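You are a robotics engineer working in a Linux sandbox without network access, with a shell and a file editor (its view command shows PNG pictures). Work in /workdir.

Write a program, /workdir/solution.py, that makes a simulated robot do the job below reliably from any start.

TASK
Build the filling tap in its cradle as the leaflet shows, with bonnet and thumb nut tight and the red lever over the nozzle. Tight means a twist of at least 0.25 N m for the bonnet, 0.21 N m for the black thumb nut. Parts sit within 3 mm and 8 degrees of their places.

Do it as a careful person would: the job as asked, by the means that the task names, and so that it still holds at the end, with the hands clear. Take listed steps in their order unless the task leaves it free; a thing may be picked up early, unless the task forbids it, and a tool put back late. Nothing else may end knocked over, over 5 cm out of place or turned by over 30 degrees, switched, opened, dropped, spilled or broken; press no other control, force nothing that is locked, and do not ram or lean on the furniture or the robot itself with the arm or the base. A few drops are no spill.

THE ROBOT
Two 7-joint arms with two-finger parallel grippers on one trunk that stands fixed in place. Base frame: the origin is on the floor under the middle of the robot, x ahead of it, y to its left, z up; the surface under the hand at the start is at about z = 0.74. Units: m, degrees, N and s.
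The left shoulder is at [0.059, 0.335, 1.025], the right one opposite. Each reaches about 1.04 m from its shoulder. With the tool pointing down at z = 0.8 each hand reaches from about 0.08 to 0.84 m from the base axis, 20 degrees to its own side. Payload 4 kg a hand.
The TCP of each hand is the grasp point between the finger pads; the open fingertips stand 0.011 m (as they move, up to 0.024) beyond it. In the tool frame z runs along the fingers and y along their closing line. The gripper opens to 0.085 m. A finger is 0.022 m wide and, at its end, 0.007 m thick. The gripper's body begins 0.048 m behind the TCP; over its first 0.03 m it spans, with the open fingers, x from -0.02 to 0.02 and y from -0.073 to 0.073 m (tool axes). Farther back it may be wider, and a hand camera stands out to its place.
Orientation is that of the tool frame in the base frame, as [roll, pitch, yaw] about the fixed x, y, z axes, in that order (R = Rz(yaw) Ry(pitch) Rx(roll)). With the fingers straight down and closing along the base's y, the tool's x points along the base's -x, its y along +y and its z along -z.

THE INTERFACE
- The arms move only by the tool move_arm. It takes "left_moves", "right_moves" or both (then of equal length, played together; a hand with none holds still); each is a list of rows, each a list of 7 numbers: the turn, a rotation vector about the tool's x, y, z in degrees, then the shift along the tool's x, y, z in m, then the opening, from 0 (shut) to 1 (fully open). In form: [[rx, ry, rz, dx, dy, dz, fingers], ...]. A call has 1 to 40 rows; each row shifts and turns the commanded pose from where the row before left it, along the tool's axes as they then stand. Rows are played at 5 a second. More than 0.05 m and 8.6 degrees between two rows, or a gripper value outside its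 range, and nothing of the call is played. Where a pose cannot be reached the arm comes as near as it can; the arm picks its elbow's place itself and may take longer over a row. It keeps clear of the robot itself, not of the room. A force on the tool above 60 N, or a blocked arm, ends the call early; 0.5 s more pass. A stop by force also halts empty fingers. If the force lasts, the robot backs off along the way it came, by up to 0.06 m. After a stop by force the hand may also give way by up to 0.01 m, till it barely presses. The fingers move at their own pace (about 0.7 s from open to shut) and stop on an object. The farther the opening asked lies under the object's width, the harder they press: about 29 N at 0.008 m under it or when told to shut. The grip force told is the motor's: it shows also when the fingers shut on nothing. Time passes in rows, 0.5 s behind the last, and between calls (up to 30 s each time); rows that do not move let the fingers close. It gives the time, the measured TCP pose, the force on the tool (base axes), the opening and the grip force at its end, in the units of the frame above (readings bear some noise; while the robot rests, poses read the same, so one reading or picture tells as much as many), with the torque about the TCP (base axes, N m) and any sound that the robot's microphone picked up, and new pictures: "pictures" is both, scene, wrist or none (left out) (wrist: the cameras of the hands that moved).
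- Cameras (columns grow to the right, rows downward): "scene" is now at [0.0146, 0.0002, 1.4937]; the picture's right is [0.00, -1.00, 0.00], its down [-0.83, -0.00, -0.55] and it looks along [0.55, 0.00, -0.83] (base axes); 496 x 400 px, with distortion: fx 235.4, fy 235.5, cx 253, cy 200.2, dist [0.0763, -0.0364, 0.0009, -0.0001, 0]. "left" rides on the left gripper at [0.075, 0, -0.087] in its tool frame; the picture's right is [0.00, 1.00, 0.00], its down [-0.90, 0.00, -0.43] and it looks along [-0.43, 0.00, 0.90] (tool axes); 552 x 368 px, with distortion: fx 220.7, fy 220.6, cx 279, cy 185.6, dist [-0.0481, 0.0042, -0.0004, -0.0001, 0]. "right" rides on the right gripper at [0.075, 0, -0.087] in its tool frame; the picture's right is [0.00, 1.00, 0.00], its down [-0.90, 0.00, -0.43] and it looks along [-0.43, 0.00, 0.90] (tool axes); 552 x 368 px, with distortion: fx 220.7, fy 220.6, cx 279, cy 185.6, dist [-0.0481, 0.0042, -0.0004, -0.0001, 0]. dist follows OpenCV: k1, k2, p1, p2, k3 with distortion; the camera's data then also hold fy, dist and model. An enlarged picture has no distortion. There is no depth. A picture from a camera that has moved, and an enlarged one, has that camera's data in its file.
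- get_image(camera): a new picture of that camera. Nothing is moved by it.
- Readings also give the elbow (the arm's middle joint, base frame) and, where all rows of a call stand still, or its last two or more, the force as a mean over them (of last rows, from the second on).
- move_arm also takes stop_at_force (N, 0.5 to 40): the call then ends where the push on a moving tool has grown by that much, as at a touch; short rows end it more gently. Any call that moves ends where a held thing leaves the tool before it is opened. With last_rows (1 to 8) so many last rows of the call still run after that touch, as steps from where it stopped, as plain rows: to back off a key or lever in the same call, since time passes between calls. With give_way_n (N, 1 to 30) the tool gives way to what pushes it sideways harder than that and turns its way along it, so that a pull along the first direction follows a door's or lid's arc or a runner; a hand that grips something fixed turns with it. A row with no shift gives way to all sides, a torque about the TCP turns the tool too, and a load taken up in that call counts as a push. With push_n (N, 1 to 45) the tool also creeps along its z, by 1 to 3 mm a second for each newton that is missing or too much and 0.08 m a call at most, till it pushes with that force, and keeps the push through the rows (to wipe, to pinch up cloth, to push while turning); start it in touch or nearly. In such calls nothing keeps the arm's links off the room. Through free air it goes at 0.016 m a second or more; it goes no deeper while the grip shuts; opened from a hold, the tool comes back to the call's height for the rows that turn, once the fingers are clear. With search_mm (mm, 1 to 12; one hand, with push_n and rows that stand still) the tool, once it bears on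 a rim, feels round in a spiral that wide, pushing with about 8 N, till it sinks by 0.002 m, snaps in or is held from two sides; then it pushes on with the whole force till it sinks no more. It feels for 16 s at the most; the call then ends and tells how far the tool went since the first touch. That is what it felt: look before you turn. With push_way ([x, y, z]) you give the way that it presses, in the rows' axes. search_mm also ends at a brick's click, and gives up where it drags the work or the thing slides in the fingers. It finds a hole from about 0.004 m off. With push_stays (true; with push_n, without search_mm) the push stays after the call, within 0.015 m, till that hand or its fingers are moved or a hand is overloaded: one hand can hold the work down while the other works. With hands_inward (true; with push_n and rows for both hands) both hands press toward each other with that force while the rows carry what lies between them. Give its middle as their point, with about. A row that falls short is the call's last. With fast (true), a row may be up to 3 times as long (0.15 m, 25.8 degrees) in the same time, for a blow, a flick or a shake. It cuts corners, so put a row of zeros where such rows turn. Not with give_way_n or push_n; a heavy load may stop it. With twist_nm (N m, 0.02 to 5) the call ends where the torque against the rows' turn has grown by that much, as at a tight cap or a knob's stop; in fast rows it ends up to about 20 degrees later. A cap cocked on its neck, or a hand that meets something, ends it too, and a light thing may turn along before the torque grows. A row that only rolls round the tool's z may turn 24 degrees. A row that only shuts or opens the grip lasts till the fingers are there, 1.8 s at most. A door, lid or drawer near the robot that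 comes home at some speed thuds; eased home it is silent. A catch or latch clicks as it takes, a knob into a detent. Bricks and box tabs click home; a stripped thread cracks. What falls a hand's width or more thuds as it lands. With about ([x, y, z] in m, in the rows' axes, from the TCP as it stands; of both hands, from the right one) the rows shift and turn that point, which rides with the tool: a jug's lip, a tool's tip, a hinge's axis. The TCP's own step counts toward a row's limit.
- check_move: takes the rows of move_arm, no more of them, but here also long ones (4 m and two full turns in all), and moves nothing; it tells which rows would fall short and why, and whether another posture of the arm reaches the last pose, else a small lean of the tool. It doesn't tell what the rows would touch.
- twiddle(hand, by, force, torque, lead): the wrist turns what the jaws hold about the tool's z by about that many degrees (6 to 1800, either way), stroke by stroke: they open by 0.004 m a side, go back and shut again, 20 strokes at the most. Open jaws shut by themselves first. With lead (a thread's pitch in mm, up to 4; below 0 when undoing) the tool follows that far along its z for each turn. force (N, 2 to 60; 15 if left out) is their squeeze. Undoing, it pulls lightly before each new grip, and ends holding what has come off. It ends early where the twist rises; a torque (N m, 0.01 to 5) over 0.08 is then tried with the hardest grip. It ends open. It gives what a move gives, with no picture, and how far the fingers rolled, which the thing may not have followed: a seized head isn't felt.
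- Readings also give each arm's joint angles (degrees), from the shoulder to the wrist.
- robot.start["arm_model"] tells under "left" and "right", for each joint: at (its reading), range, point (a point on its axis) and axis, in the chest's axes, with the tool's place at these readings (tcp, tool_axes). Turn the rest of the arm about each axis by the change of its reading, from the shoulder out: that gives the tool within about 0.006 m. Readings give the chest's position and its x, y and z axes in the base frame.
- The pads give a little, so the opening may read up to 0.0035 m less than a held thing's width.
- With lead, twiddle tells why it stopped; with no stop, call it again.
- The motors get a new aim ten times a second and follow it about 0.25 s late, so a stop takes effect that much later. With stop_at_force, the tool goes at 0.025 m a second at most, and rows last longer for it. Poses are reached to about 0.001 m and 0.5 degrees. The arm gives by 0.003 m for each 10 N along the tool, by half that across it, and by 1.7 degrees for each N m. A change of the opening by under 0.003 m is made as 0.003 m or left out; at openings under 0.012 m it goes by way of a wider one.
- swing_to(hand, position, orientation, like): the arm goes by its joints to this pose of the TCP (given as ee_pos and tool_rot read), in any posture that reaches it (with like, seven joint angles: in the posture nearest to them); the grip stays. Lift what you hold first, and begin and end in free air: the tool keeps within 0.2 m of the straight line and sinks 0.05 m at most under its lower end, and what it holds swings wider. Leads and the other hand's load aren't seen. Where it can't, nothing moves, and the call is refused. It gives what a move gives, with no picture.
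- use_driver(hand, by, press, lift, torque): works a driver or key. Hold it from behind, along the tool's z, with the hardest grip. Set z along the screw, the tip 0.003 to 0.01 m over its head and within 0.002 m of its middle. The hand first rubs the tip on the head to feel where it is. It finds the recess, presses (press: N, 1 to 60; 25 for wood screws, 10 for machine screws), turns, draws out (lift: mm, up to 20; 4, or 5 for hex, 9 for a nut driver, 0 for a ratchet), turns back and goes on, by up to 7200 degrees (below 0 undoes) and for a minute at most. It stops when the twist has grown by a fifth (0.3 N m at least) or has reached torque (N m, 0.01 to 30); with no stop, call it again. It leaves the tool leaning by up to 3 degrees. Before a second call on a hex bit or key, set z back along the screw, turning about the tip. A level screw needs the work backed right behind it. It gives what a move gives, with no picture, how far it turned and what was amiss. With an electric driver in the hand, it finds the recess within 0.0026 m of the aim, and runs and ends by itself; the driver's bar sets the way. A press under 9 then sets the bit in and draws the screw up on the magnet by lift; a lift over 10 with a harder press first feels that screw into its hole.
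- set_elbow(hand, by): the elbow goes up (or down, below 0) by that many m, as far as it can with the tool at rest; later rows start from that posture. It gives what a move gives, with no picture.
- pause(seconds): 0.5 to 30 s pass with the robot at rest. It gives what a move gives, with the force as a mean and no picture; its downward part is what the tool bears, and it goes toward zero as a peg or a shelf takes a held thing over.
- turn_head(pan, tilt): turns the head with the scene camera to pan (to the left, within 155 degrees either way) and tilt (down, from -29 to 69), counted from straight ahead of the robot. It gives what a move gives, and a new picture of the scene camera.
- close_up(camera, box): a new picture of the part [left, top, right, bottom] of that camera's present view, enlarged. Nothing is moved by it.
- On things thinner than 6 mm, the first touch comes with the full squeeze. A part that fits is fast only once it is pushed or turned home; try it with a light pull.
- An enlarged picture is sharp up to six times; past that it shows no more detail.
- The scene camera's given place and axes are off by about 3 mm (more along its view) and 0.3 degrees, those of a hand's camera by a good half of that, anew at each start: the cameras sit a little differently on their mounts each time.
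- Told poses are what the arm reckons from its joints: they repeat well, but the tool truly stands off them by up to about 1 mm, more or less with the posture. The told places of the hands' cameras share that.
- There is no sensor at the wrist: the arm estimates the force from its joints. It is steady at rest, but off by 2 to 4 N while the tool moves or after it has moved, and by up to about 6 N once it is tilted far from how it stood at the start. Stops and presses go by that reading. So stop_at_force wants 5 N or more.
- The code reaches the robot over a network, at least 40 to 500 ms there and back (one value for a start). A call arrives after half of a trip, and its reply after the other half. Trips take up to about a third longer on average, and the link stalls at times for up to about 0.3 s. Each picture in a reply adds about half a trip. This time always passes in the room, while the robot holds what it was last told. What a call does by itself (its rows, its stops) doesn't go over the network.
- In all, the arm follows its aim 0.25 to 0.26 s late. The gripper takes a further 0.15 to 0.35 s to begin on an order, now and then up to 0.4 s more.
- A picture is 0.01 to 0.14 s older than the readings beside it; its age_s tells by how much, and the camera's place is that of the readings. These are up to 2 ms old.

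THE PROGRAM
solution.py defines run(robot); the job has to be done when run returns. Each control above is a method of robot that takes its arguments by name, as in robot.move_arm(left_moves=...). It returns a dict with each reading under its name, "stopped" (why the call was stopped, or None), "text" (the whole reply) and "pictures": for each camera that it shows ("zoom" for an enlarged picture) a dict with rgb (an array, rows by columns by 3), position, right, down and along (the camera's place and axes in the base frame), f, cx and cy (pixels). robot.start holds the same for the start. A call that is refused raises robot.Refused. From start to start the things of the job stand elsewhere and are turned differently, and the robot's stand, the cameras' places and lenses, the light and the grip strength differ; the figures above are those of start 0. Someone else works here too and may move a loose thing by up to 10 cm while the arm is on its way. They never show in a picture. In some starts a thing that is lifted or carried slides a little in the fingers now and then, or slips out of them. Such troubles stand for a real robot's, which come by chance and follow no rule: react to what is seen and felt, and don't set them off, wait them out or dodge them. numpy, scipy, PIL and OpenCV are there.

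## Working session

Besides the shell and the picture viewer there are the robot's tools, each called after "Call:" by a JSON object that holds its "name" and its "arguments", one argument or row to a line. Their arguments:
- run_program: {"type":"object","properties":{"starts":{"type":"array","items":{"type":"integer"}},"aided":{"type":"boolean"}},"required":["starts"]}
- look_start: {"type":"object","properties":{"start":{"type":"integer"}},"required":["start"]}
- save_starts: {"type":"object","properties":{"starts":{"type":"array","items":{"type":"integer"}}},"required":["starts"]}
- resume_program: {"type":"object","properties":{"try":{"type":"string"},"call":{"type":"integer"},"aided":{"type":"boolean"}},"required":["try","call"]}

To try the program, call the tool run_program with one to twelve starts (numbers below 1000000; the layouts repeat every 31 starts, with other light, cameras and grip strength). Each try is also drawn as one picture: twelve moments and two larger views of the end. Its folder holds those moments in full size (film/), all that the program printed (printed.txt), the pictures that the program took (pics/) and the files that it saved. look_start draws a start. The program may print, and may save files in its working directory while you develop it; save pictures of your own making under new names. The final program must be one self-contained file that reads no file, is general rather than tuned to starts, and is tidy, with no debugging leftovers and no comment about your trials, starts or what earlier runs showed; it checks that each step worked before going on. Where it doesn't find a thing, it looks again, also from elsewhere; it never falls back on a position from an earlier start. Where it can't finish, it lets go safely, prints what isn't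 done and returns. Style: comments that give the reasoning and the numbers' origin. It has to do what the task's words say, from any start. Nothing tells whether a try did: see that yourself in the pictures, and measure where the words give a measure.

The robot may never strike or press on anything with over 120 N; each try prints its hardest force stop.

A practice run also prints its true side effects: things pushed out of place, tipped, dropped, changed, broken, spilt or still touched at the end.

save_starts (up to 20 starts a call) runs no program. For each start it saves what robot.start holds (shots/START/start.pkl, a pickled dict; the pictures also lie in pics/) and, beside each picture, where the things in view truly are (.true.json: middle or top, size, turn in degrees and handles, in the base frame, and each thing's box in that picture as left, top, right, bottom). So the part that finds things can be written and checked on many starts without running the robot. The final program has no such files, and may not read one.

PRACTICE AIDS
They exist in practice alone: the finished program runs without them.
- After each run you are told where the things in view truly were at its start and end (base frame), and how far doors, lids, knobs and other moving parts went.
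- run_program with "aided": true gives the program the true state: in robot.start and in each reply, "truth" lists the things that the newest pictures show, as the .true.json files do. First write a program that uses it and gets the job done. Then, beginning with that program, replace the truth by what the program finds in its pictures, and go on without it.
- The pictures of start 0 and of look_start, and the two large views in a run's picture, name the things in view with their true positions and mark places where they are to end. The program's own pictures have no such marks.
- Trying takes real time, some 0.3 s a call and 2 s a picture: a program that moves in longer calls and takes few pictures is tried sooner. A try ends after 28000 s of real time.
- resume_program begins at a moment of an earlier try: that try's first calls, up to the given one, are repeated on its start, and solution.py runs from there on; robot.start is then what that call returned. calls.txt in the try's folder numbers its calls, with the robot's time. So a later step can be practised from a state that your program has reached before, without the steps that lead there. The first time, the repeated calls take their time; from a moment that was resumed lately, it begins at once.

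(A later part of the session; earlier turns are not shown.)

```bash
cd /workdir && cat dev/spy.py; cat dev/lg.sh; cat dev/sub.py; cat mk.sh; ls dev runs; nproc; free -g
```

```text
import pickle, time, traceback, os
from PIL import Image, ImageDraw
np.set_printoptions(precision=2,suppress=True,linewidth=220)
class D: pass
D.f=None;D.truth={};D.calls=0;D.clock=0;D.job=None;D.depth=0;D.looks=[];D.n=0;D.t0=time.time();D.last=None;D.states={};D.tag=''
STATE=None;STOP=None;ENTRY=None
def log(*a):
    if D.f is None: D.f=open('dev_log.txt','w')
    print('%4d %6.1f %5.0f'%(D.calls,D.clock,time.time()-D.t0),' '*D.depth,*a,file=D.f,flush=True)
def six(w):
    if w is None: return None
    e=Rotation.from_matrix(w[:3,:3]).as_euler('ZYX',degrees=True);return np.r_[w[:3,3],e]
def rel(w): return None if w is None else six(w if D.job.site is None else inv(D.job.site)@w)
class Spy:
    def __init__(s,r): s.r=r;s.note(r.start)
    def note(s,rep):
        D.clock=rep.get('clock',D.clock);k=0;D.last=rep
        for t in rep.get('truth',[]) or []:
            n=t['name']
            if n=='seat ring': n+=str(k);k+=1
            D.truth[n]=dict(t,at=D.calls)
    def __getattr__(s,n):
        a=getattr(s.r,n)
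        if not callable(a) or n=='Refused': return a
        def f(**k):
            rep=a(**k);D.calls+=1;s.note(rep)
            t=rep['text'];extra=t.split('clock')[0].strip()[:260].replace('\n',' ')
            snd=[l for l in t.split('\n') if 'sound' in l.lower() or 'heard' in l.lower()]
            if n!='close_up':
                side=k.get('hand') or ('left' if 'left_moves' in k else 'right');A=[x for x in D.job.arms if x.side==side][0]
                ro,pi,ya=rep[side+'_tool_rot'];P=pose(*1000*np.array(rep[side+'_ee_pos']),ya,pi,ro)
                if A.casting is not None: P=inv(A.casting)@P
                log('.',n,side[0],len(k.get(side+'_moves',[])),{x:k[x] for x in k if x in('stop_at_force','push_n','twist_nm','search_mm','by','torque')},
                    'tcp',P[:3,3],'h %.1f lean %.1f'%(yaw_of(P),180-tilt_of(P)),'gap %.1f'%(1000*rep[side+'_finger_gap']),'F',np.array(rep[side+'_force']),'Mz %.2f'%rep[side+'_moment'][2],
                    'J',np.array(rep[side+'_joint angles']).round().astype(int),'STOP '+str(rep['stopped'])[:110].replace('stopped in ','').replace('the force on the tool','F').replace('the commanded pose is now the measured one','') if rep['stopped'] else '',extra if not rep['stopped'] else '',*snd)
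            return rep
        return f
def truths(*names):
    c=D.truth.get('valve casting')
    if not c: return
    C=pose(*1000*np.array(c['centre'][:2]),750,c['yaw'])@pose(x=-16.5)
    for n,t in D.truth.items():
        if 'yaw' in t and t['at']>=D.calls-3 and any(x in n for x in names):
            log('  TRUE',n,(inv(C)@[*1000*np.array(t['centre']),1])[:3],'yaw',wrap(t['yaw']-c['yaw']),'tilt',t['tilt'],'z',1000*np.array(t['foot_top_z'])-750,'cast',c['yaw'])
def snapshot(j):
    return dict(site=j.site,err=j.scene_error,active=j.active and j.active.side,parts=[(p.where,p.built) for p in j.parts],
        arms=[dict(casting=a.casting,camera_error=a.camera_error,held=a.held,opening=a.opening,load=a.load and j.parts.index(a.load),pose=a.pose,gap=a.gap) for a in j.arms],
        lens=j.lens and {k:v for k,v in j.lens.items() if k!='rgb'})
def restore(j,s):
    j.site=s['site'];j.scene_error=s['err'];j.lens=dict(s['lens'],rgb=np.zeros((400,496,3)))
    j.active={a.side:a for a in j.arms}.get(s['active'])
    for p,(w,b) in zip(j.parts,s['parts']): p.where,p.built=w,b
    for a,d in zip(j.arms,s['arms']):
        a.casting,a.camera_error,a.held,a.opening=d['casting'],d['camera_error'],d['held'],d['opening'];a.load=None if d['load'] is None else j.parts[d['load']]
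def shape_name(sh):
    for p in D.job.parts:
        if p.shape is sh: return p.name
    return {id(CASTING):'CASTING',id(STEM_END):'STEM_END',id(BOARD_EDGE):'BOARD'}.get(id(sh),'other')
def overlay(v,sh,w,txt):
    im=Image.fromarray(v.rgb.astype(np.uint8));d=ImageDraw.Draw(im);e=v.outline(sh,w)
    if len(e):
        for p,s in zip(v.pixels(carry(w,e[:,:3])),v.agreement(e,w[None],1.5)[0]): d.ellipse([p[0]-.7,p[1]-.7,p[0]+.7,p[1]+.7],fill=(0,255,255) if s>.3 else (255,0,255))
    d.text((3,15),txt,fill=(255,255,0));return im
_fit=fit
def fit(views,shape,guess,spread,frame=None):
    w,s=_fit(views,shape,guess,spread,frame)
    if D.tag!='search':
        D.n+=1;n=shape_name(shape);log('fit#%d'%D.n,n,'%.2f'%s,rel(w),'spread',spread,'pics',[v.index for v in views])
        for k,v in enumerate(views): overlay(v,shape,w,'%s %s %.2f'%(D.tag,n,s)).save('f%03d_%d_%s.jpg'%(D.n,k,D.tag),quality=80)
    return w,s
_init=View.__init__
def init(self,picture,*a,**k):
    _init(self,picture,*a,**k);self.index=len(D.looks)
    D.looks.append(dict(pic=dict(picture,rgb=cv2.imencode('.png',picture['rgb'])[1]),state=snapshot(D.job),tag=D.tag,call=D.calls,truth=D.last.get('truth')))
View.__init__=init
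def trace(cls,name):
    fn=cls.__dict__.get(name)
    if fn is None: return
    static=isinstance(fn,staticmethod);fn=fn.__func__ if static else fn
    def show(x):
        if isinstance(x,Part): return x.name
        if isinstance(x,Arm): return x.side
        if isinstance(x,np.ndarray): return str(rel(x)) if x.shape==(4,4) else '%s'%(x if x.size<7 else x.shape,)
        if isinstance(x,(list,tuple)): return '['+', '.join(show(y) for y in x[:5])+']'
        return '%.2f'%x if isinstance(x,float) else str(x)[:30]
    def g(*a,**k):
        args=a if static else a[1:]
        if name in('build','screw','insert','finish'):
            D.states[D.calls]=(name,show(args),snapshot(D.job));pickle.dump(D.states,open('states.pkl','wb'))
            if STOP and name=='build' and D.job.parts.index(args[0])>=STOP: raise SystemExit
        lost=[p for p in D.job.loose() if p.where is None]
        if name not in('plan','search','survey'): log('>',name,show(args) if name!='insert' and name!='sight' else '')
        D.depth+=1;old,D.tag=D.tag,name
        try: r=fn(*a,**k)
        except Trouble as e: D.depth-=1;D.tag=old;log('TROUBLE',name,e);raise
        D.depth-=1;D.tag=old
        if r is not None: log('<',name,(six(r[0]),r[1]) if name=='look_at_tap' else show([r[0],r[1][:2]] if name=='plan' else r))
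        if name=='search' and lost: log('  found',*['%s %s;'%(p.name,None if p.where is None else rel(p.where)[:4].round().astype(int)) for p in lost])
        if name=='calibrate': log('  casting',six(args[0].casting),'camera',args[0].camera_error,'scene',D.job.scene_error)
        if name=='sight': log('  held',six(args[0].held))
        if name in('look_at_tap','inspect','sight'):
            p=args[0].load if name=='sight' else args[1];truths(p.name.split()[-1] if 'seat' not in p.name else 'seat',*(['ball'] if name!='inspect' else []),*(['red lever'] if p.lead else []))
        return r
    setattr(cls,name,staticmethod(g) if static else g)
for n in 'find_board calibrate search survey inspect fetch sight insert look_at_tap put_in screw line_up build plan reach_down finish press set_down stand_up tighten'.split(): trace(Job,n)
_jinit=Job.__init__
def jinit(self,robot):
    D.job=self;_jinit(self,robot)
Job.__init__=jinit
_run=run
def run(robot):
    R=Spy(robot)
    try:
        if STATE is None: _run(R)
        else:
            import base64
            st,mounts,call=pickle.loads(base64.b64decode(STATE));D.calls=call
            rep=robot.start
            if 'arm_model' not in rep: rep['arm_model']=mounts['model']
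            rep.setdefault('pictures',{})
            for s in('left','right'): rep['pictures'][s]=dict(mounts[s]['lens'],rgb=np.zeros((368,552,3)))
            j=Job(R)
            for a in j.arms: a.mount=mounts[a.side]['mount']
            restore(j,st);ENTRY(j)
    except SystemExit: pass
    except Exception:
        log(traceback.format_exc());print(traceback.format_exc()[-500:])
    j=D.job
    mounts={a.side:dict(mount=a.mount,lens={k:v for k,v in a.lens.items() if k!='rgb'}) for a in j.arms};mounts['model']=robot.start.get('arm_model')
    D.states[D.calls]=('end','',snapshot(j));D.states['mounts']=mounts;pickle.dump(D.states,open('states.pkl','wb'))
    pickle.dump(D.looks,open('looks.pkl','wb'));log('END');print('calls',D.calls,'sim',D.clock,'real %.0f'%(time.time()-D.t0),'built',sum(p.built for p in j.parts))
#!/bin/bash
# lg.sh run_dir from_call to_call [width]
awk -v a=$2 -v b=$3 '$1+0>=a && $1+0<=b && $2 ~ /^[0-9.]+$/' /workdir/runs/$1/dev_log.txt | sed -E "s/^ *([0-9]+) +[0-9.]+ +[0-9]+ +/\1 /; s/ +/ /g; s/\. move_arm //; s/\{\} //; s/\{'stop_at_force': 10.0\}/feel/; s/ spread \([^)]*\)//; s/ pics \[[^]]*\]//; s/ J \[[^]]*\]//; s/\((left|right) hand\): //; s/\[ /[/g; s/ \]/]/g" | cut -c1-${4:-170}
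def sub(f,a,b):
    f='/workdir/'+f;s=open(f).read(); assert s.count(a)==1,(f,a,s.count(a)); open(f,'w').write(s.replace(a,b))
def between(f,a,b,new):
    f='/workdir/'+f;s=open(f).read(); assert s.count(a)==1,(f,a,s.count(a)); i=s.index(a); j=s.index(b,i+1) if b else len(s); open(f,'w').write(s[:i]+new+s[j:])
#!/bin/bash
# mk.sh [dev suffix files]: concatenates the program
cd /workdir && cat src/[1-5]_*.py "$@" > solution.py && python3 -m py_compile solution.py && rm -rf __pycache__ && wc -l solution.py
dev:
cal.pkl
cal0.npy
cal9.npy
dims.py
e1.py
e10.py
e11.py
e12.py
e13.py
e14.py
e15.py
e16.py
e17.py
e18.py
e2.py
e3.py
e4.py
e5.py
e6.py
e7.py
e8.py
e9.py
gather.py
lg.sh
m1.py
m2.py
m3.py
m4.py
m5.py
m6.py
m7.py
mkcal.py
mont.py
show.py
spy.py
sub.py
t_scan.py
vis.py
vt.py
xlib.py

runs:
002_start0
003_start1
004_start0
005_start9
006_start0
007_start0
008_start0
009_start0
010_start0
011_start0
012_start0
013_start0
014_start0
015_start0
016_start0
017_start0
018_start0
019_start0
020_start0
021_start0
022_start32
022_start35
022_start37
022_start39
023_start31
023_start33
023_start34
023_start36
023_start38
023_start40
023_start41
023_start42
024_start31
024_start34
024_start38
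025_start31
026_start31
027_start31
027_start33
027_start34
027_start37
027_start38
027_start40
2
               total        used        free      shared  buff/cache   available
Mem:               3           0           3           0           0           3
Swap:              0           0           0
```

```bash
cd /workdir && grep -n "build\|TROUBLE" runs/027_start33/dev_log.txt | cut -c1-140; echo; grep -n "build\|TROUBLE" runs/027_start38/dev_log.txt | cut -c1-140; echo; grep -n "build\|TROUBLE" runs/027_start37/dev_log.txt | cut -c1-140
```

```text
9:   8   17.3    61  > build [blue seat ring]
67:  36   92.7   144  > build [blue seat ring]
111:  55  128.6   194  > build [ball stem]
160:  74  165.8   248  > build [red gasket]
177:  83  183.7   267    TROUBLE fetch the fingers closed to 0 mm, not to 8 mm
178:  83  183.7   267   TROUBLE put_in the fingers closed to 0 mm, not to 8 mm
195:  92  203.3   288    TROUBLE fetch the fingers closed to 0 mm, not to 8 mm
196:  92  203.3   288   TROUBLE put_in the fingers closed to 0 mm, not to 8 mm
213: 101  222.8   309    TROUBLE fetch the fingers closed to 0 mm, not to 8 mm
214: 101  222.8   309   TROUBLE put_in the fingers closed to 0 mm, not to 8 mm
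231: 110  242.4   333    TROUBLE fetch the fingers closed to 0 mm, not to 8 mm
232: 110  242.4   333   TROUBLE put_in the fingers closed to 0 mm, not to 8 mm
249: 119  261.9   358    TROUBLE fetch the fingers closed to 0 mm, not to 8 mm
250: 119  261.9   358   TROUBLE put_in the fingers closed to 0 mm, not to 8 mm
251: 119  261.9   358  TROUBLE build the red gasket is not in
260:    self.build(part)
265:  File "solution.py", line 1241, in build

9:   8   17.1    67  > build [blue seat ring]
65:  36   94.8   147  > build [blue seat ring]
107:  55  128.5   194  > build [ball stem]
157:  74  167.3   256  > build [red gasket]
211: 104  230.7   346  > build [bonnet]
305: 169  356.3   628   TROUBLE screw it does not get tight
348: 209  435.7   826   TROUBLE screw it does not get tight
355: 213  450.3   842   TROUBLE screw the fingers closed to 48 mm, not to 44 mm
362: 217  458.6   850   TROUBLE screw the fingers closed to 48 mm, not to 44 mm
410: 262  555.3  1165   TROUBLE screw it does not get tight
411: 262  555.3  1165  TROUBLE build the bonnet is not in
420:    self.build(part)
425:  File "solution.py", line 1241, in build

9:   8   17.7    60  > build [blue seat ring]
66:  36   95.8   143  > build [blue seat ring]
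116:  62  147.5   249  > build [ball stem]
165:  81  186.1   300  > build [red gasket]
183:  90  205.8   324    TROUBLE fetch the fingers closed to 0 mm, not to 8 mm
184:  90  205.8   324   TROUBLE put_in the fingers closed to 0 mm, not to 8 mm
202:  99  226.9   352    TROUBLE fetch the fingers closed to 0 mm, not to 8 mm
203:  99  226.9   352   TROUBLE put_in the fingers closed to 0 mm, not to 8 mm
221: 108  250.7   384    TROUBLE fetch the fingers closed to 0 mm, not to 8 mm
222: 108  250.7   384   TROUBLE put_in the fingers closed to 0 mm, not to 8 mm
239: 117  274.0   408    TROUBLE fetch the fingers closed to 0 mm, not to 8 mm
240: 117  274.0   408   TROUBLE put_in the fingers closed to 0 mm, not to 8 mm
258: 126  295.3   436    TROUBLE fetch the fingers closed to 0 mm, not to 8 mm
259: 126  295.3   436   TROUBLE put_in the fingers closed to 0 mm, not to 8 mm
260: 126  295.3   436  TROUBLE build the red gasket is not in
269:    self.build(part)
274:  File "solution.py", line 1241, in build
```

```bash
cd /workdir && dev/lg.sh 027_start33 74 92 220; echo; dev/lg.sh 027_start38 74 104 220
```

```text
74 fit#44 ball stem 0.59 [-0.01 0.55 26.16 -0.17 0.01 0.05]
74 fit#45 ball stem 0.58 [0.01 0.55 26.03 -3.82 -0.01 0.04]
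74 < look_at_tap (array([-0.01, 0.55, 26.16, -0.3 , 0.01, 0.05]), 0.5887388166713164)
74 TRUE ball stem [0.5 1. 55.] yaw -180.0 tilt 0 z [5. 106.] cast -90.0
74 TRUE stem packing [-6.5 -144. 5.] yaw 27.0 tilt 0 z [0. 10.] cast -90.0
74 > build [red gasket]
74 > put_in [red gasket]
74 > fetch [red gasket, (24, 4, 4)]
74 < plan [left, [[-215.6 74.51 33.29 90. -3. 180.], [-26. -0.37 93.29 90. -3. 180.]]]
74 > inspect [left, red gasket, [-215.6 74.51 33.29 90. -3. 180.]]
75 l 7 tcp [-204.32 72.08 144.03] h 13.0 lean 3.2 gap 16.4 F [1.6 -1.1 1.6] Mz 0.25 
77 l 11 tcp [-189.93 60.27 144.53] h 87.9 lean 1.7 gap 16.4 F [2. -1.7 1.4] Mz 0.11 
78 fit#46 red gasket 0.79 [-189.87 74.6 8. 0. 0. 0.]
78 fit#47 red gasket 0.79 [-189.88 74.6 8. 0. 0. 0.]
78 fit#48 red gasket 0.82 [-189.97 74.52 7.3 0. 0.34 0.21]
79 TRUE bonnet gasket [-189.5 75. 10.] yaw 0.0 tilt 0 z [8. 12.] cast -90.0
79 < plan [left, [[-215.88 74.23 33.29 90. -3. 180.], [-26. -0.37 93.29 90. -3. 180.]]]
79 > reach_down [left, [-215.88 74.23 33.29 90. -3. 180.], 16.40]
80 l 2 tcp [-216.12 74.69 144.73] h 89.9 lean 4.1 gap 16.4 F [1.5 -1. 1.5] Mz 0.09 
81 l 24 feel tcp [-216.02 74.69 33.53] h 89.9 lean 3.0 gap 16.4 F [-0.5 -0.4 1.] Mz 0.15 
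82 l 2 tcp [-215.82 75.09 35.43] h 89.9 lean 3.1 gap 0.0 F [1.2 -0.9 3.8] Mz 0.17 
83 l 2 tcp [-215.72 74.39 33.83] h 89.9 lean 3.1 gap 16.0 F [2.3 0.3 1.3] Mz 0.12 
83 TROUBLE fetch the fingers closed to 0 mm, not to 8 mm
83 TROUBLE put_in the fingers closed to 0 mm, not to 8 mm
83 > put_in [red gasket]
83 > fetch [red gasket, (24, 4, 4)]
83 < plan [left, [[-215.88 74.23 33.29 90. -3. 180.], [-26. -0.37 93.29 90. -3. 180.]]]
83 > inspect [left, red gasket, [-215.88 74.23 33.29 90. -3. 180.]]
84 l 21 tcp [-204.73 71.98 144.33] h 12.9 lean 3.3 gap 16.0 F [0.1 0.6 0.8] Mz 0.10 
86 l 11 tcp [-190.43 59.97 145.03] h 88.2 lean 1.6 gap 16.0 F [2.1 -0.4 1.] Mz 0.05 
87 fit#49 red gasket 0.80 [-193.13 75.24 8. 0. 0. 0.]
87 fit#50 red gasket 0.80 [-193.13 75.24 8. 0. 0. 0.]
87 fit#51 red gasket 0.80 [-193.17 75.21 7.74 0. 0.09 0.53]
88 TRUE bonnet gasket [-192.5 76. 10.] yaw 1.0 tilt 0 z [8. 12.] cast -90.0
88 < plan [left, [[-219.13 74.87 33.29 90. -3. 180.], [-26. -0.37 93.29 90. -3. 180.]]]
88 > reach_down [left, [-219.13 74.87 33.29 90. -3. 180.], 16.40]
89 l 2 tcp [-219.42 75.39 144.23] h 89.8 lean 3.9 gap 16.0 F [1.1 -0.9 1.1] Mz -0.01 
90 l 24 feel tcp [-218.52 75.49 33.93] h 89.8 lean 2.9 gap 16.0 F [-0.1 0.1 2.2] Mz 0.09 
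91 l 2 tcp [-218.72 75.79 35.23] h 89.8 lean 3.0 gap 0.0 F [1.2 0.9 3.6] Mz 0.06 
92 l 2 tcp [-218.42 75.79 34.33] h 89.8 lean 3.0 gap 16.0 F [1.1 -1.6 2.4] Mz 0.18 
92 TROUBLE fetch the fingers closed to 0 mm, not to 8 mm
92 TROUBLE put_in the fingers closed to 0 mm, not to 8 mm
92 > put_in [red gasket]
92 > fetch [red gasket, (24, 4, 4)]
92 < plan [left, [[-219.13 74.87 33.29 90. -3. 180.], [-26. -0.37 93.29 90. -3. 180.]]]
92 > inspect [left, red gasket, [-219.13 74.87 33.29 90. -3. 180.]]

74 fit#41 ball stem 0.52 [-0.2 0.32 25.66 1.29 0.06 0.01]
74 fit#42 ball stem 0.52 [-0.19 0.31 25.67 -0. 0.03 -0.01]
74 < look_at_tap (array([-0.2 , 0.32, 25.66, 1.42, 0.06, 0.01]), 0.5177640035416164)
74 TRUE ball stem [0.5 1. 55.] yaw 0.0 tilt 0 z [5. 106.] cast -90.0
74 TRUE stem packing [-245.5 59. 5.] yaw 65.0 tilt 0 z [0. 10.] cast -90.0
74 > build [red gasket]
74 > put_in [red gasket]
74 > fetch [red gasket, (24, 4, 4)]
74 < plan [left, [[-215.39 74.39 34.29 90. -10. 180.], [-25.44 5.52 94.29 75. -10. 180.]]]
75 r 16 tcp [384.69 -370.55 280.13] h 75.1 lean 0.1 gap 13.3 F [1.3 -1.1 1.8] Mz -0.17 
75 > calibrate [left]
76 l 17 tcp [705.4 -50.3 892.9] h 70.6 lean 7.7 gap 60.3 F [1.5 0.7 -1.1] Mz 0.09 
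77 fit#43 CASTING 0.69 [-0.92 0.27 2.95 -0.05 0. 0.]
78 l 17 tcp [697.5 -28.4 894.] h -29.3 lean 4.9 gap 60.3 F [1.7 1.5 -1.3] Mz 0.09 
79 fit#44 CASTING 0.68 [0.34 0.43 2.44 0.01 0. 0.]
80 l 15 tcp [720.1 -23.9 893.6] h -129.1 lean 8.0 gap 60.3 F [0.8 1.5 -0.2] Mz -0.10 
81 fit#45 CASTING 0.64 [1.02 -0.45 3.61 0.07 0. 0.]
81 < plan [left, [[0.09 0.05 77.51 45.01 -10. 180.]]]
82 l 14 tcp [710.8 -35.7 894.8] h -44.8 lean 10.2 gap 60.3 F [1.8 2.4 -0.4] Mz -0.08 
83 l 19 feel tcp [710.9 -34.8 828.8] h -44.9 lean 10.2 gap 60.3 F [1.8 1.5 1.] Mz 0.00 STOP row 17 F changed by as much as was asked; the commanded pose now l 
84 l 6 feel tcp [710.6 -35.3 828.8] h -44.9 lean 10.1 gap 60.3 F [1.7 1.8 -0.3] Mz -0.07 STOP row 4 F changed by as much as was asked; the commanded pose now li 
84 casting [711.03 -35.59 751.29 -89.87 0. 0.] camera [-0.82 0.15 1.47] scene [-0.49 0.9 -0.23]
84 > inspect [left, red gasket, [-215.39 74.39 34.29 90. -10. 180.]]
85 l 13 tcp [-204.43 71.74 142.41] h 14.9 lean 6.3 gap 16.4 F [3.3 1. -1.8] Mz -0.17 
87 l 14 tcp [-188.95 60.61 143.41] h 90.1 lean 5.0 gap 16.4 F [1.6 1.2 0.6] Mz 0.11 
88 fit#46 red gasket 0.66 [-189.72 75.6 8. -0. 0. 0.]
88 fit#47 red gasket 0.66 [-189.72 75.61 8. -0. 0. 0.]
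88 fit#48 red gasket 0.76 [-189.56 75.79 9.64 0. 0.17 0.75]
89 fit#49 yellow packing 0.68 [-246.15 59.43 0. -0. 0. 0.]
89 TRUE bonnet gasket [-189.5 75. 10.] yaw 0.0 tilt 0 z [8. 12.] cast -90.0
89 < plan [left, [[-215.49 74.19 35.98 89.97 -10.75 -179.83], [-25.44 5.52 94.29 75. -10. 180.]]]
89 > reach_down [left, [-215.49 74.19 35.98 89.97 -10.75 -179.83], 16.40]
90 l 2 tcp [-216.62 74.17 145.01] h 89.9 lean 10.7 gap 16.4 F [2.2 1.1 0.] Mz -0.07 
91 l 24 feel tcp [-215.92 73.47 34.11] h 89.8 lean 10.7 gap 16.4 F [2.4 1.3 -0.9] Mz 0.09 
92 l 2 tcp [-216.02 73.87 35.31] h 89.9 lean 10.8 gap 6.0 F [2.7 0.5 -0.3] Mz 0.04 
92 < fetch [left, [-36.91 -710.88 -681.77 74.88 0. 0.]]
92 > insert 
92 > sight 
93 l 16 tcp [-37.08 -38.94 145.81] h 75.3 lean 9.7 gap 6.0 F [1.2 2.3 -0.7] Mz -0.17 
94 fit#50 red gasket 0.25 [-10.87 -46.84 119.96 -14.77 -0.3 -0.3]
94 fit#51 red gasket 0.61 [-11.41 -47.97 120.72 -17.05 -1.92 -0.91]
95 fit#52 CASTING 0.67 [0.08 0.47 1.52 0.05 0. 0.]
96 fit#53 STEM_END 0.37 [0.2 0.83 26.72 5.68 0. 0.]
96 < sight [[-24.84 8.34 139.04 77.02 -10.68 -178.38], [-24.96 7.95 97.04 77.06 -10.68 -178.38]]
96 held [-6.76 26.83 25.98 91.97 1.99 169.38]
96 TRUE ball stem [0.5 1. 55.] yaw 0.0 tilt 0 z [5. 106.] cast -90.0
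96 TRUE bonnet gasket [-11.5 -48. 121.] yaw -23.0 tilt 2 z [118. 125.] cast -90.0
97 l 3 tcp [-25.37 8.23 145.51] h 77.3 lean 10.9 gap 6.0 F [0.3 0. -0.4] Mz 0.14 
98 l 3 feel tcp [-25.27 8.13 137.31] h 76.8 lean 10.9 gap 6.0 F [0.2 0.9 -0.5] Mz 0.06 
99 l 10 feel tcp [-26.07 8.23 95.61] h 76.9 lean 10.9 gap 6.0 F [3.5 1.3 -1.4] Mz 0.10 
100 l 2 tcp [-25.97 8.33 95.21] h 76.9 lean 10.9 gap 14.0 F [3.8 1.6 -1.3] Mz 0.02 
100 > look_at_tap [left, red gasket]
101 l 8 tcp [-2.92 -13.92 142.11] h 78.3 lean 5.0 gap 14.0 F [2.1 1.7 -0.2] Mz -0.07 
103 l 15 tcp [-13.98 5.6 141.71] h -22.0 lean 6.8 gap 14.0 F [1.5 1.8 0.4] Mz 0.00 
104 fit#54 red gasket 0.44 [-0.97 -0.24 50.02 -0.01 2. -0.7]
104 fit#55 red gasket 0.59 [-1. 0.06 52.9 0.26 8.64 1.64]
104 < look_at_tap (array([-1.18, -0.01, 51.38, 0.25, 8.64, 1.64]), 0.5850189696706779)
104 TRUE ball stem [0.5 1. 55.] yaw 0.0 tilt 0 z [5. 106.] cast -90.0
104 TRUE bonnet gasket [-0.5 0. 53.] yaw -22.0 tilt 9 z [45. 61.] cast -90.0
104 > build [bonnet]
104 > put_in [bonnet]
104 > fetch [bonnet, (6, 4, 4)]
104 < plan [right, [[175.79 21.93 35.19 135.65 -3. 180.], [0.2 -0.12 91.19 150. -3. 180.]]]
```

```bash
cd /workdir && dev/lg.sh 027_start38 104 172 200
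```

```text
104 fit#54 red gasket 0.44 [-0.97 -0.24 50.02 -0.01 2. -0.7]
104 fit#55 red gasket 0.59 [-1. 0.06 52.9 0.26 8.64 1.64]
104 < look_at_tap (array([-1.18, -0.01, 51.38, 0.25, 8.64, 1.64]), 0.5850189696706779)
104 TRUE ball stem [0.5 1. 55.] yaw 0.0 tilt 0 z [5. 106.] cast -90.0
104 TRUE bonnet gasket [-0.5 0. 53.] yaw -22.0 tilt 9 z [45. 61.] cast -90.0
104 > build [bonnet]
104 > put_in [bonnet]
104 > fetch [bonnet, (6, 4, 4)]
104 < plan [right, [[175.79 21.93 35.19 135.65 -3. 180.], [0.2 -0.12 91.19 150. -3. 180.]]]
105 l 20 tcp [-456.34 -369.58 278.71] h 104.8 lean 0.1 gap 14.0 F [2. 1.2 0.3] Mz -0.14 
105 > inspect [right, bonnet, [175.79 21.93 35.19 135.65 -3. 180.]]
106 r 13 tcp [168.98 9.49 143.93] h 62.5 lean 0.2 gap 52.5 F [0.2 -1.1 0.1] Mz -0.02 
108 r 11 tcp [187.08 13.29 144.13] h 137.2 lean 0.2 gap 52.5 F [2.2 1.6 -0.4] Mz 0.08 
109 fit#56 bonnet 0.58 [175.84 21.65 0. 45.58 0. 0.]
109 fit#57 bonnet 0.58 [175.84 21.66 0. 45.55 0. 0.]
109 fit#58 bonnet 0.60 [175.75 21.79 0.56 45.6 0.11 0.2]
110 fit#59 red lever 0.65 [102.36 -100.21 8. 0.03 0. 0.]
110 TRUE bonnet gasket [-0.5 0. 53.] yaw -22.0 tilt 9 z [45. 61.] cast -90.0
110 TRUE red lever [158.5 -100. 12.] yaw 0.0 tilt 0 z [8. 16.] cast -90.0
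110 TRUE bonnet [176.5 22. 12.] yaw 106.0 tilt 0 z [0. 25.] cast -90.0
110 < plan [right, [[176.01 21.49 35.19 135.55 -3. 180.], [0.2 -0.12 91.19 150. -3. 180.]]]
110 > reach_down [right, [176.01 21.49 35.19 135.55 -3. 180.], 52.10]
111 r 2 tcp [175.58 22.19 144.63] h 135.7 lean 3.0 gap 52.5 F [-0.2 -0.1 -0.6] Mz 0.06 
112 r 23 feel tcp [176.68 21.39 34.13] h 135.7 lean 3.0 gap 52.5 F [2.6 0.5 1.7] Mz -0.01 
113 r 2 tcp [176.58 21.49 34.73] h 135.7 lean 3.0 gap 43.9 F [2. 0.9 1.4] Mz -0.04 
113 < fetch [right, [-36.91 -710.88 -693.77 149.88 0. 0.]]
113 > insert 
113 > sight 
114 r 14 tcp [40.19 -23.35 147.43] h 149.7 lean 3.0 gap 43.9 F [2.3 -0.3 -2.4] Mz 0.08 
115 fit#60 bonnet 0.58 [39.35 -22.79 112.7 59.58 0.1 0.]
115 fit#61 bonnet 0.58 [39.5 -22.84 112.46 59.58 -0.02 -0.08]
116 fit#62 CASTING 0.64 [-0.34 -0.03 0. -0.13 0. 0.]
117 fit#63 STEM_END 0.31 [-4.96 3.75 25.2 5.75 0. 0.]
117 < sight [[0.42 -0.73 144.73 149.87 -3. 180.], [0.42 -0.73 90.73 149.87 -3. 180.]]
117 held [-0.81 0.23 34.73 90. 0. 177.]
117 TRUE ball stem [0.5 1. 55.] yaw 0.0 tilt 0 z [5. 106.] cast -90.0
117 TRUE bonnet gasket [-0.5 0. 53.] yaw -22.0 tilt 9 z [45. 61.] cast -90.0
117 TRUE red lever [158.5 -100. 12.] yaw 0.0 tilt 0 z [8. 16.] cast -90.0
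117 TRUE bonnet [40.5 -22. 125.] yaw 120.0 tilt 0 z [112. 137.] cast -90.0
118 r 3 tcp [0.48 -0.36 146.73] h 150.0 lean 2.9 gap 43.9 F [1.9 -1.2 -1.6] Mz 0.06 
119 r 2 feel tcp [0.78 -0.46 145.23] h 150.1 lean 3.0 gap 43.9 F [0.5 0.4 -1.3] Mz 0.08 
120 r 12 feel tcp [0.88 -0.56 93.43] h 150.1 lean 3.3 gap 43.9 F [0.9 0.1 1.9] Mz 0.03 
121 r 2 tcp [1.18 -0.76 95.03] h 150.1 lean 3.0 gap 43.9 F [0.9 1.1 -2.5] Mz 0.02 
122 r 12 {'push_n': 10} tcp [0.68 -0.36 90.93] h 150.0 lean 3.2 gap 43.9 F [-0.6 0. 5.8] Mz -0.07 
123 r 2 feel tcp [0.58 -0.26 90.93] h 150.0 lean 3.2 gap 43.9 F [-1.3 -0.5 5.7] Mz -0.06 
124 r 16 {'push_n': 6, 'twist_nm': 0.2} tcp [0.78 -0.96 90.83] h 45.1 lean 2.1 gap 43.9 F [2.3 3.8 -1.4] Mz 0.11 STOP row 10 the torque grew by the amount asked; the commanded pose is now the measured
125 r 2 tcp [0.78 -0.96 89.83] h 44.6 lean 2.4 gap 49.7 F [1.2 2.7 -0.2] Mz 0.12 
125 > look_at_tap [right, bonnet]
126 r 7 tcp [-10.81 -10.96 144.13] h 45.1 lean 0.5 gap 49.7 F [2. 1.4 -1.9] Mz -0.04 
128 r 14 tcp [13.39 -8.26 143.53] h 144.8 lean 0.2 gap 49.7 F [2.9 0.7 -0.7] Mz 0.06 
129 fit#64 bonnet 0.34 [0.57 -0.16 52.3 15.11 -1.01 1.6]
129 fit#65 bonnet 0.58 [0.37 -0.38 54.61 14.46 0.11 0.01]
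129 < look_at_tap (array([0.37, -0.38, 54.61, 14.6 , 0.11, 0.01]), 0.5761356148788536)
129 TRUE ball stem [0.5 0. 55.] yaw 0.0 tilt 0 z [5. 106.] cast -90.0
129 TRUE bonnet gasket [-0.5 0. 51.] yaw -21.0 tilt 4 z [47. 56.] cast -90.0
129 TRUE red lever [158.5 -100. 12.] yaw 0.0 tilt 0 z [8. 16.] cast -90.0
129 TRUE bonnet [0.5 0. 68.] yaw 15.0 tilt 0 z [55. 80.] cast -90.0
129 > screw [bonnet]
129 > reach_down [right, [0.37 -0.38 91.75 -135.54 0. 180.], 54.10]
130 r 11 tcp [0.58 -0.36 143.33] h -135.3 lean 1.5 gap 54.3 F [1.2 -0.8 -1.2] Mz 0.05 
131 r 12 feel tcp [0.68 -0.56 92.63] h -135.4 lean 0.3 gap 54.3 F [1.5 0.2 0.2] Mz -0.01 
132 r 2 tcp [-0.02 0.04 92.73] h -135.3 lean 0.3 gap 43.9 F [-1.4 0.7 2.8] Mz -0.02 
133 r 22 {'push_n': 6, 'twist_nm': 0.2} tcp [0.08 -0.06 92.63] h -160.9 lean 0.3 gap 43.9 F [-0.7 0.9 2.1] Mz 0.01 STOP row 4 the torque grew by the amount asked; 
134 r 2 tcp [0.08 0.04 92.53] h -160.4 lean 0.3 gap 49.7 F [1.2 0. 2.4] Mz 0.06 
135 r 2 tcp [0.08 -0.06 92.53] h -160.5 lean 0.3 gap 43.9 F [1.3 -0.4 2.5] Mz 0.04 
136 r 6 {'twist_nm': 0.5} tcp [0.08 -0.06 92.43] h -168.7 lean 0.3 gap 43.9 F [0.9 1. 0.3] Mz 0.06 
137 r 2 tcp [0.08 -0.06 92.53] h -168.7 lean 0.3 gap 49.7 F [0.9 0.8 0.1] Mz 0.06 
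138 r 2 tcp [0.08 -0.06 92.53] h -168.7 lean 0.3 gap 43.9 F [1.4 1.1 -0.2] Mz 0.06 
139 r 6 {'twist_nm': 0.5} tcp [0.08 -0.06 92.53] h -176.8 lean 0.3 gap 43.9 F [1.6 0.9 -0.1] Mz 0.06 
140 r 2 tcp [0.08 -0.06 92.53] h -176.8 lean 0.3 gap 49.7 F [1.8 0.9 -0.3] Mz 0.04 
141 r 2 tcp [0.08 -0.06 92.53] h -176.8 lean 0.3 gap 43.9 F [1.6 0.8 0.1] Mz 0.04 
142 r 6 {'twist_nm': 0.5} tcp [0.08 -0.16 92.53] h 175.7 lean 0.3 gap 43.9 F [1.6 1.7 2.1] Mz 0.09 
143 r 2 tcp [0.08 -0.16 92.53] h 175.2 lean 0.3 gap 49.7 F [1.8 2.3 2.7] Mz 0.07 
144 r 2 tcp [0.08 -0.16 92.53] h 175.2 lean 0.3 gap 43.9 F [1.9 2.2 2.6] Mz 0.04 
145 r 6 {'twist_nm': 0.5} tcp [0.08 -0.16 92.53] h 167.3 lean 0.3 gap 43.9 F [2.4 0.9 1.3] Mz 0.07 
146 r 2 tcp [0.08 -0.16 92.53] h 167.3 lean 0.3 gap 49.7 F [2.7 1. 0.9] Mz 0.04 
147 r 2 tcp [0.08 -0.16 92.53] h 167.3 lean 0.3 gap 43.9 F [2.6 0.9 0.9] Mz 0.02 
148 r 6 {'twist_nm': 0.5} tcp [-0.02 -0.26 92.53] h 159.2 lean 0.3 gap 43.9 F [1.9 -0.4 0.1] Mz 0.07 
149 r 2 tcp [0.08 -0.16 92.63] h 159.3 lean 0.3 gap 49.7 F [2.4 0.5 -0.7] Mz 0.06 
150 r 2 tcp [0.08 -0.16 92.83] h 159.3 lean 0.3 gap 43.9 F [2.1 0.3 -0.7] Mz 0.06 
151 r 6 {'twist_nm': 0.5} tcp [-0.02 -0.26 92.73] h 151.6 lean 0.3 gap 43.9 F [0.8 -0.4 1.5] Mz 0.10 
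152 r 2 tcp [-0.02 -0.16 92.73] h 151.3 lean 0.2 gap 49.7 F [0.8 0.6 1.8] Mz -0.01 
153 r 2 tcp [-0.02 -0.16 92.73] h 151.3 lean 0.2 gap 43.9 F [1. 0.5 1.8] Mz 0.01 
154 r 6 {'twist_nm': 0.5} tcp [-0.12 -0.16 92.63] h 143.4 lean 0.2 gap 43.9 F [-0.1 -1.6 0.5] Mz 0.02 
155 r 2 tcp [-0.12 -0.16 92.73] h 143.4 lean 0.2 gap 49.7 F [0.6 -1.2 0.5] Mz 0.00 
156 r 2 tcp [-0.12 -0.16 92.63] h 143.4 lean 0.1 gap 43.9 F [0.4 -1.4 0.4] Mz 0.00 
157 r 6 {'twist_nm': 0.5} tcp [-0.32 -0.06 92.63] h 135.2 lean 0.1 gap 43.9 F [1.5 0.1 -0.4] Mz 0.00 
158 r 2 tcp [-0.32 -0.06 92.53] h 135.2 lean 0.1 gap 49.7 F [1.9 0.4 -0.6] Mz -0.04 
159 r 2 tcp [-0.32 -0.06 92.63] h 135.2 lean 0.1 gap 43.9 F [1.7 0.3 -0.6] Mz -0.05 
160 r 6 {'twist_nm': 0.5} tcp [-0.32 -0.16 92.53] h 127.4 lean 0.1 gap 43.9 F [-0.3 -0.3 0.6] Mz -0.07 
161 r 2 tcp [-0.32 -0.16 92.53] h 127.4 lean 0.1 gap 49.7 F [-0.4 -0.5 0.7] Mz -0.09 
162 r 2 tcp [-0.32 -0.16 92.63] h 127.4 lean 0.1 gap 43.9 F [-0.4 -0.5 0.7] Mz -0.12 
163 r 6 {'twist_nm': 0.5} tcp [-0.32 -0.26 92.63] h 119.5 lean 0.2 gap 43.9 F [3.6 3. 0.1] Mz -0.06 
164 r 2 tcp [-0.12 0.54 92.63] h 119.5 lean 0.2 gap 49.7 F [0.3 2.5 -0.1] Mz -0.11 
165 r 2 tcp [-0.52 0.24 92.73] h 119.5 lean 0.2 gap 43.9 F [2.1 3.9 0.4] Mz -0.14 
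166 r 6 {'twist_nm': 0.5} tcp [-0.42 0.24 92.73] h 111.5 lean 0.2 gap 43.9 F [2. 3.1 0.1] Mz -0.02 
167 r 2 tcp [0.38 0.14 92.53] h 111.5 lean 0.2 gap 49.7 F [1.1 1.2 -0.7] Mz -0.08 
168 r 2 tcp [-0.12 0.04 92.93] h 111.6 lean 0.2 gap 43.9 F [2.7 2.6 -0.5] Mz -0.08 
169 r 6 {'twist_nm': 0.5} tcp [-0.12 0.04 92.93] h 103.6 lean 0.2 gap 43.9 F [2.5 0.1 -0.9] Mz 0.03 
169 TROUBLE screw it does not get tight
169 > screw [bonnet]
169 > reach_down [right, [0.37 -0.38 91.75 -135.54 0. 180.], 54.10]
170 r 22 tcp [0.28 0.74 143.93] h -135.9 lean 1.6 gap 54.3 F [1.7 0.4 0.8] Mz -0.04 
171 r 12 feel tcp [0.88 0.44 92.13] h -135.7 lean 0.3 gap 54.3 F [1.6 0.8 1.3] Mz -0.06 
172 r 2 tcp [-0.32 0.14 92.13] h -135.7 lean 0.0 gap 43.9 F [2. 0.9 2.6] Mz -0.02 
```

```bash
cd /workdir && ls runs/027_start38 | grep -v '^f[0-9]' ; grep -n -i "gasket" dev/e*.py | head -20
```

```text
calls.txt
dev_log.txt
film
film.png
looks.pkl
pics
printed.txt
solution.py
states.pkl
dev/e1.py:20:    for k,(n,h) in enumerate([('ball stem',.06),('bonnet',.04),('red lever',.05),('black thumb nut',.02),('lever washer',.02),('gland collar',.02),('stem packing',.02),('seat ring',.03),('bonnet gasket',.04)]):
dev/e10.py:9:        if k%3==2: r=A.zoom([*C,.82],.05,f'a{k}');tr(r,'bonnet','valve casting','bonnet gasket')
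dev/e6.py:9:    r=L.zoom([*G,.76],.045,'a0');tr(r,'bonnet gasket')
dev/e6.py:12:    r=L.zoom([*G,.835],.045,'a1');tr(r,'bonnet gasket')
dev/e6.py:16:    r=L.zoom([*C,.81],.05,'a2');tr(r,'bonnet gasket','ball stem')
dev/e6.py:18:    r=L.zoom([*C,.81],.05,'a3');tr(r,'bonnet gasket','ball stem')
dev/e6.py:29:    r=A.zoom([*C,.82],.05,'a6');tr(r,'bonnet','ball stem','bonnet gasket')
dev/e6.py:31:    r=A.zoom([*C,.82],.05,'a7');tr(r,'bonnet','ball stem','bonnet gasket')
dev/e7.py:11:        r=L.zoom([*G,.76],.045,f'a{k}');tr(r,'bonnet gasket')
dev/e7.py:13:    r=L.zoom([*G,.76],.045,f'a5');tr(r,'bonnet gasket')
dev/e7.py:16:    r=L.zoom([*G,.835],.045,'a6');tr(r,'bonnet gasket')
dev/e7.py:20:    r=L.zoom([*C,.81],.05,'a7');tr(r,'bonnet gasket','ball stem')
dev/e7.py:22:    r=L.zoom([*C,.81],.05,'a8');tr(r,'bonnet gasket','ball stem')
dev/e8.py:13:        r=L.zoom([*G,.77],.045,f'a{k}');tr(r,'bonnet gasket')
dev/e8.py:15:        r=L.go(gap=.075,wait=3,pictures='wrist');tr(r,'bonnet gasket')
dev/e8.py:16:    G=np.array(T(r,'bonnet gasket')['centre'][:2])
dev/e8.py:20:    r=L.zoom([*G,.77],.045,f'a5');tr(r,'bonnet gasket')
dev/e8.py:22:    r=L.zoom([*G,.79],.045,f'a6');tr(r,'bonnet gasket')
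dev/e9.py:9:    r=L.zoom([*C,.82],.05,'a0');tr(r,'bonnet gasket','ball stem')
dev/e9.py:11:    r=L.zoom([*C,.81],.05,'a1');tr(r,'bonnet gasket','ball stem')
```

Call:
{"name": "save_starts", "arguments": {
  "starts": [12,13,14,15,16,17,18,19,20]
}}

```text
shots/12: start.pkl, pics/000_scene.true.json, pics/000_right.true.json, pics/000_left.true.json
shots/13: start.pkl, pics/000_scene.true.json, pics/000_right.true.json, pics/000_left.true.json
shots/14: start.pkl, pics/000_scene.true.json, pics/000_right.true.json, pics/000_left.true.json
shots/15: start.pkl, pics/000_scene.true.json, pics/000_right.true.json, pics/000_left.true.json
shots/16: start.pkl, pics/000_scene.true.json, pics/000_right.true.json, pics/000_left.true.json
shots/17: start.pkl, pics/000_scene.true.json, pics/000_right.true.json, pics/000_left.true.json
shots/18: start.pkl, pics/000_scene.true.json, pics/000_right.true.json, pics/000_left.true.json
shots/19: start.pkl, pics/000_scene.true.json, pics/000_right.true.json, pics/000_left.true.json
shots/20: start.pkl, pics/000_scene.true.json, pics/000_right.true.json, pics/000_left.true.json
```

```bash
cd /workdir && cat lay.py; cat dev/vt.py
```

```text
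import json,sys,numpy as np,glob,pickle
for s in sys.argv[1:]:
    th={}
    for c in('scene','left','right'):
        for t in json.load(open(f'shots/{s}/pics/000_{c}.true.json'))['things']:
            th[(t['name'],tuple(t['centre']))]=t
    th=list(th.values())
    bs=[t for t in th if t['name']=='valve casting']
    if not bs: print(s,[t['name'] for t in th]);continue
    b=bs[0]
    a=np.radians(b['yaw']);R=np.array([[np.cos(a),-np.sin(a)],[np.sin(a),np.cos(a)]])
    st=pickle.load(open(f'shots/{s}/start.pkl','rb'))
    print('start',s,'casting',b['centre'],b['yaw'],b['size'],b['foot_top_z'],'chest',st['chest position'],st['head pan, tilt'],st['left_ee_pos'],st['right_ee_pos'])
    for t in sorted(th,key=lambda t:t['name']):
        if t is b: continue
        d=R.T@(np.array(t['centre'][:2])-b['centre'][:2])
        print('   %-16s'%t['name'],np.round(d*1000),round((t['yaw']-b['yaw']+180)%360-180),t['tilt'],np.round(np.array(t['size'])*1000),np.round((np.array(t['foot_top_z'])-b['foot_top_z'][0])*1000))
import sys,pickle,glob,time,re
from PIL import Image,ImageDraw
exec(''.join(open(f).read() for f in sorted(glob.glob('/workdir/src/[1-4]*.py'))))
np.set_printoptions(precision=2,suppress=True,linewidth=200)
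def load(g='runs/*/gather.pkl'): return {f.split('/')[1][4:]:pickle.load(open(f,'rb')) for f in sorted(glob.glob(g))}
def view(d,err=None):
    if d['tool'] is None: return View(d['pic'],0 if err is None else err)
    f=union([block(*r) for r in hand_boxes(d['gap'])[:8]])
    return View(d['pic'],0 if err is None else d['tool'][:3,:3]@err,[placed(f,d['tool'])])
def draw(v,items,txt='',k=1):
    im=Image.fromarray(v.rgb.astype(np.uint8)).resize(tuple(v.size*k),Image.BICUBIC);D=ImageDraw.Draw(im)
    for sh,w in items:
        e=v.outline(sh,w)
        if not len(e): continue
        a=v.agreement(e,w[None],1.5)[0]
        for p,s in zip((v.pixels(carry(w,e[:,:3]))+.5)*k-.5,a): D.ellipse([p[0]-.6,p[1]-.6,p[0]+.6,p[1]+.6],fill=(0,255,255) if s>.3 else (255,0,255))
    D.text((3,3),txt,fill=(255,255,0));return im
def mont(ims,cols,f='/tmp/m.png'):
    w=max(i.width for i in ims);h=max(i.height for i in ims);m=Image.new('RGB',(w*cols,h*((len(ims)+cols-1)//cols)))
    for k,i in enumerate(ims): m.paste(i,(w*(k%cols),h*(k//cols)))
    m.save(f)
def ortho(v,frame,xs,ys,res=.15,step=10):
    a=np.arange(xs[0],xs[1],res);b=np.arange(ys[1],ys[0],-res);X,Y=np.meshgrid(a,b)
    P=carry(frame,np.stack([X,Y,0*X],-1));im=Image.fromarray(np.clip(v.sample(v.rgb,v.pixels(P))*1.4,0,255).astype(np.uint8));D=ImageDraw.Draw(im,'RGBA')
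    for x in np.arange(np.ceil(xs[0]/step)*step,xs[1],step): D.line([(x-xs[0])/res,0,(x-xs[0])/res,im.height],fill=(255,255,0,70));D.text(((x-xs[0])/res+2,2),'%d'%x,fill=(255,255,0))
    for y in np.arange(np.ceil(ys[0]/step)*step,ys[1],step): D.line([0,(ys[1]-y)/res,im.width,(ys[1]-y)/res],fill=(255,255,0,70));D.text((2,(ys[1]-y)/res),'%d'%y,fill=(255,255,0))
    return im
```

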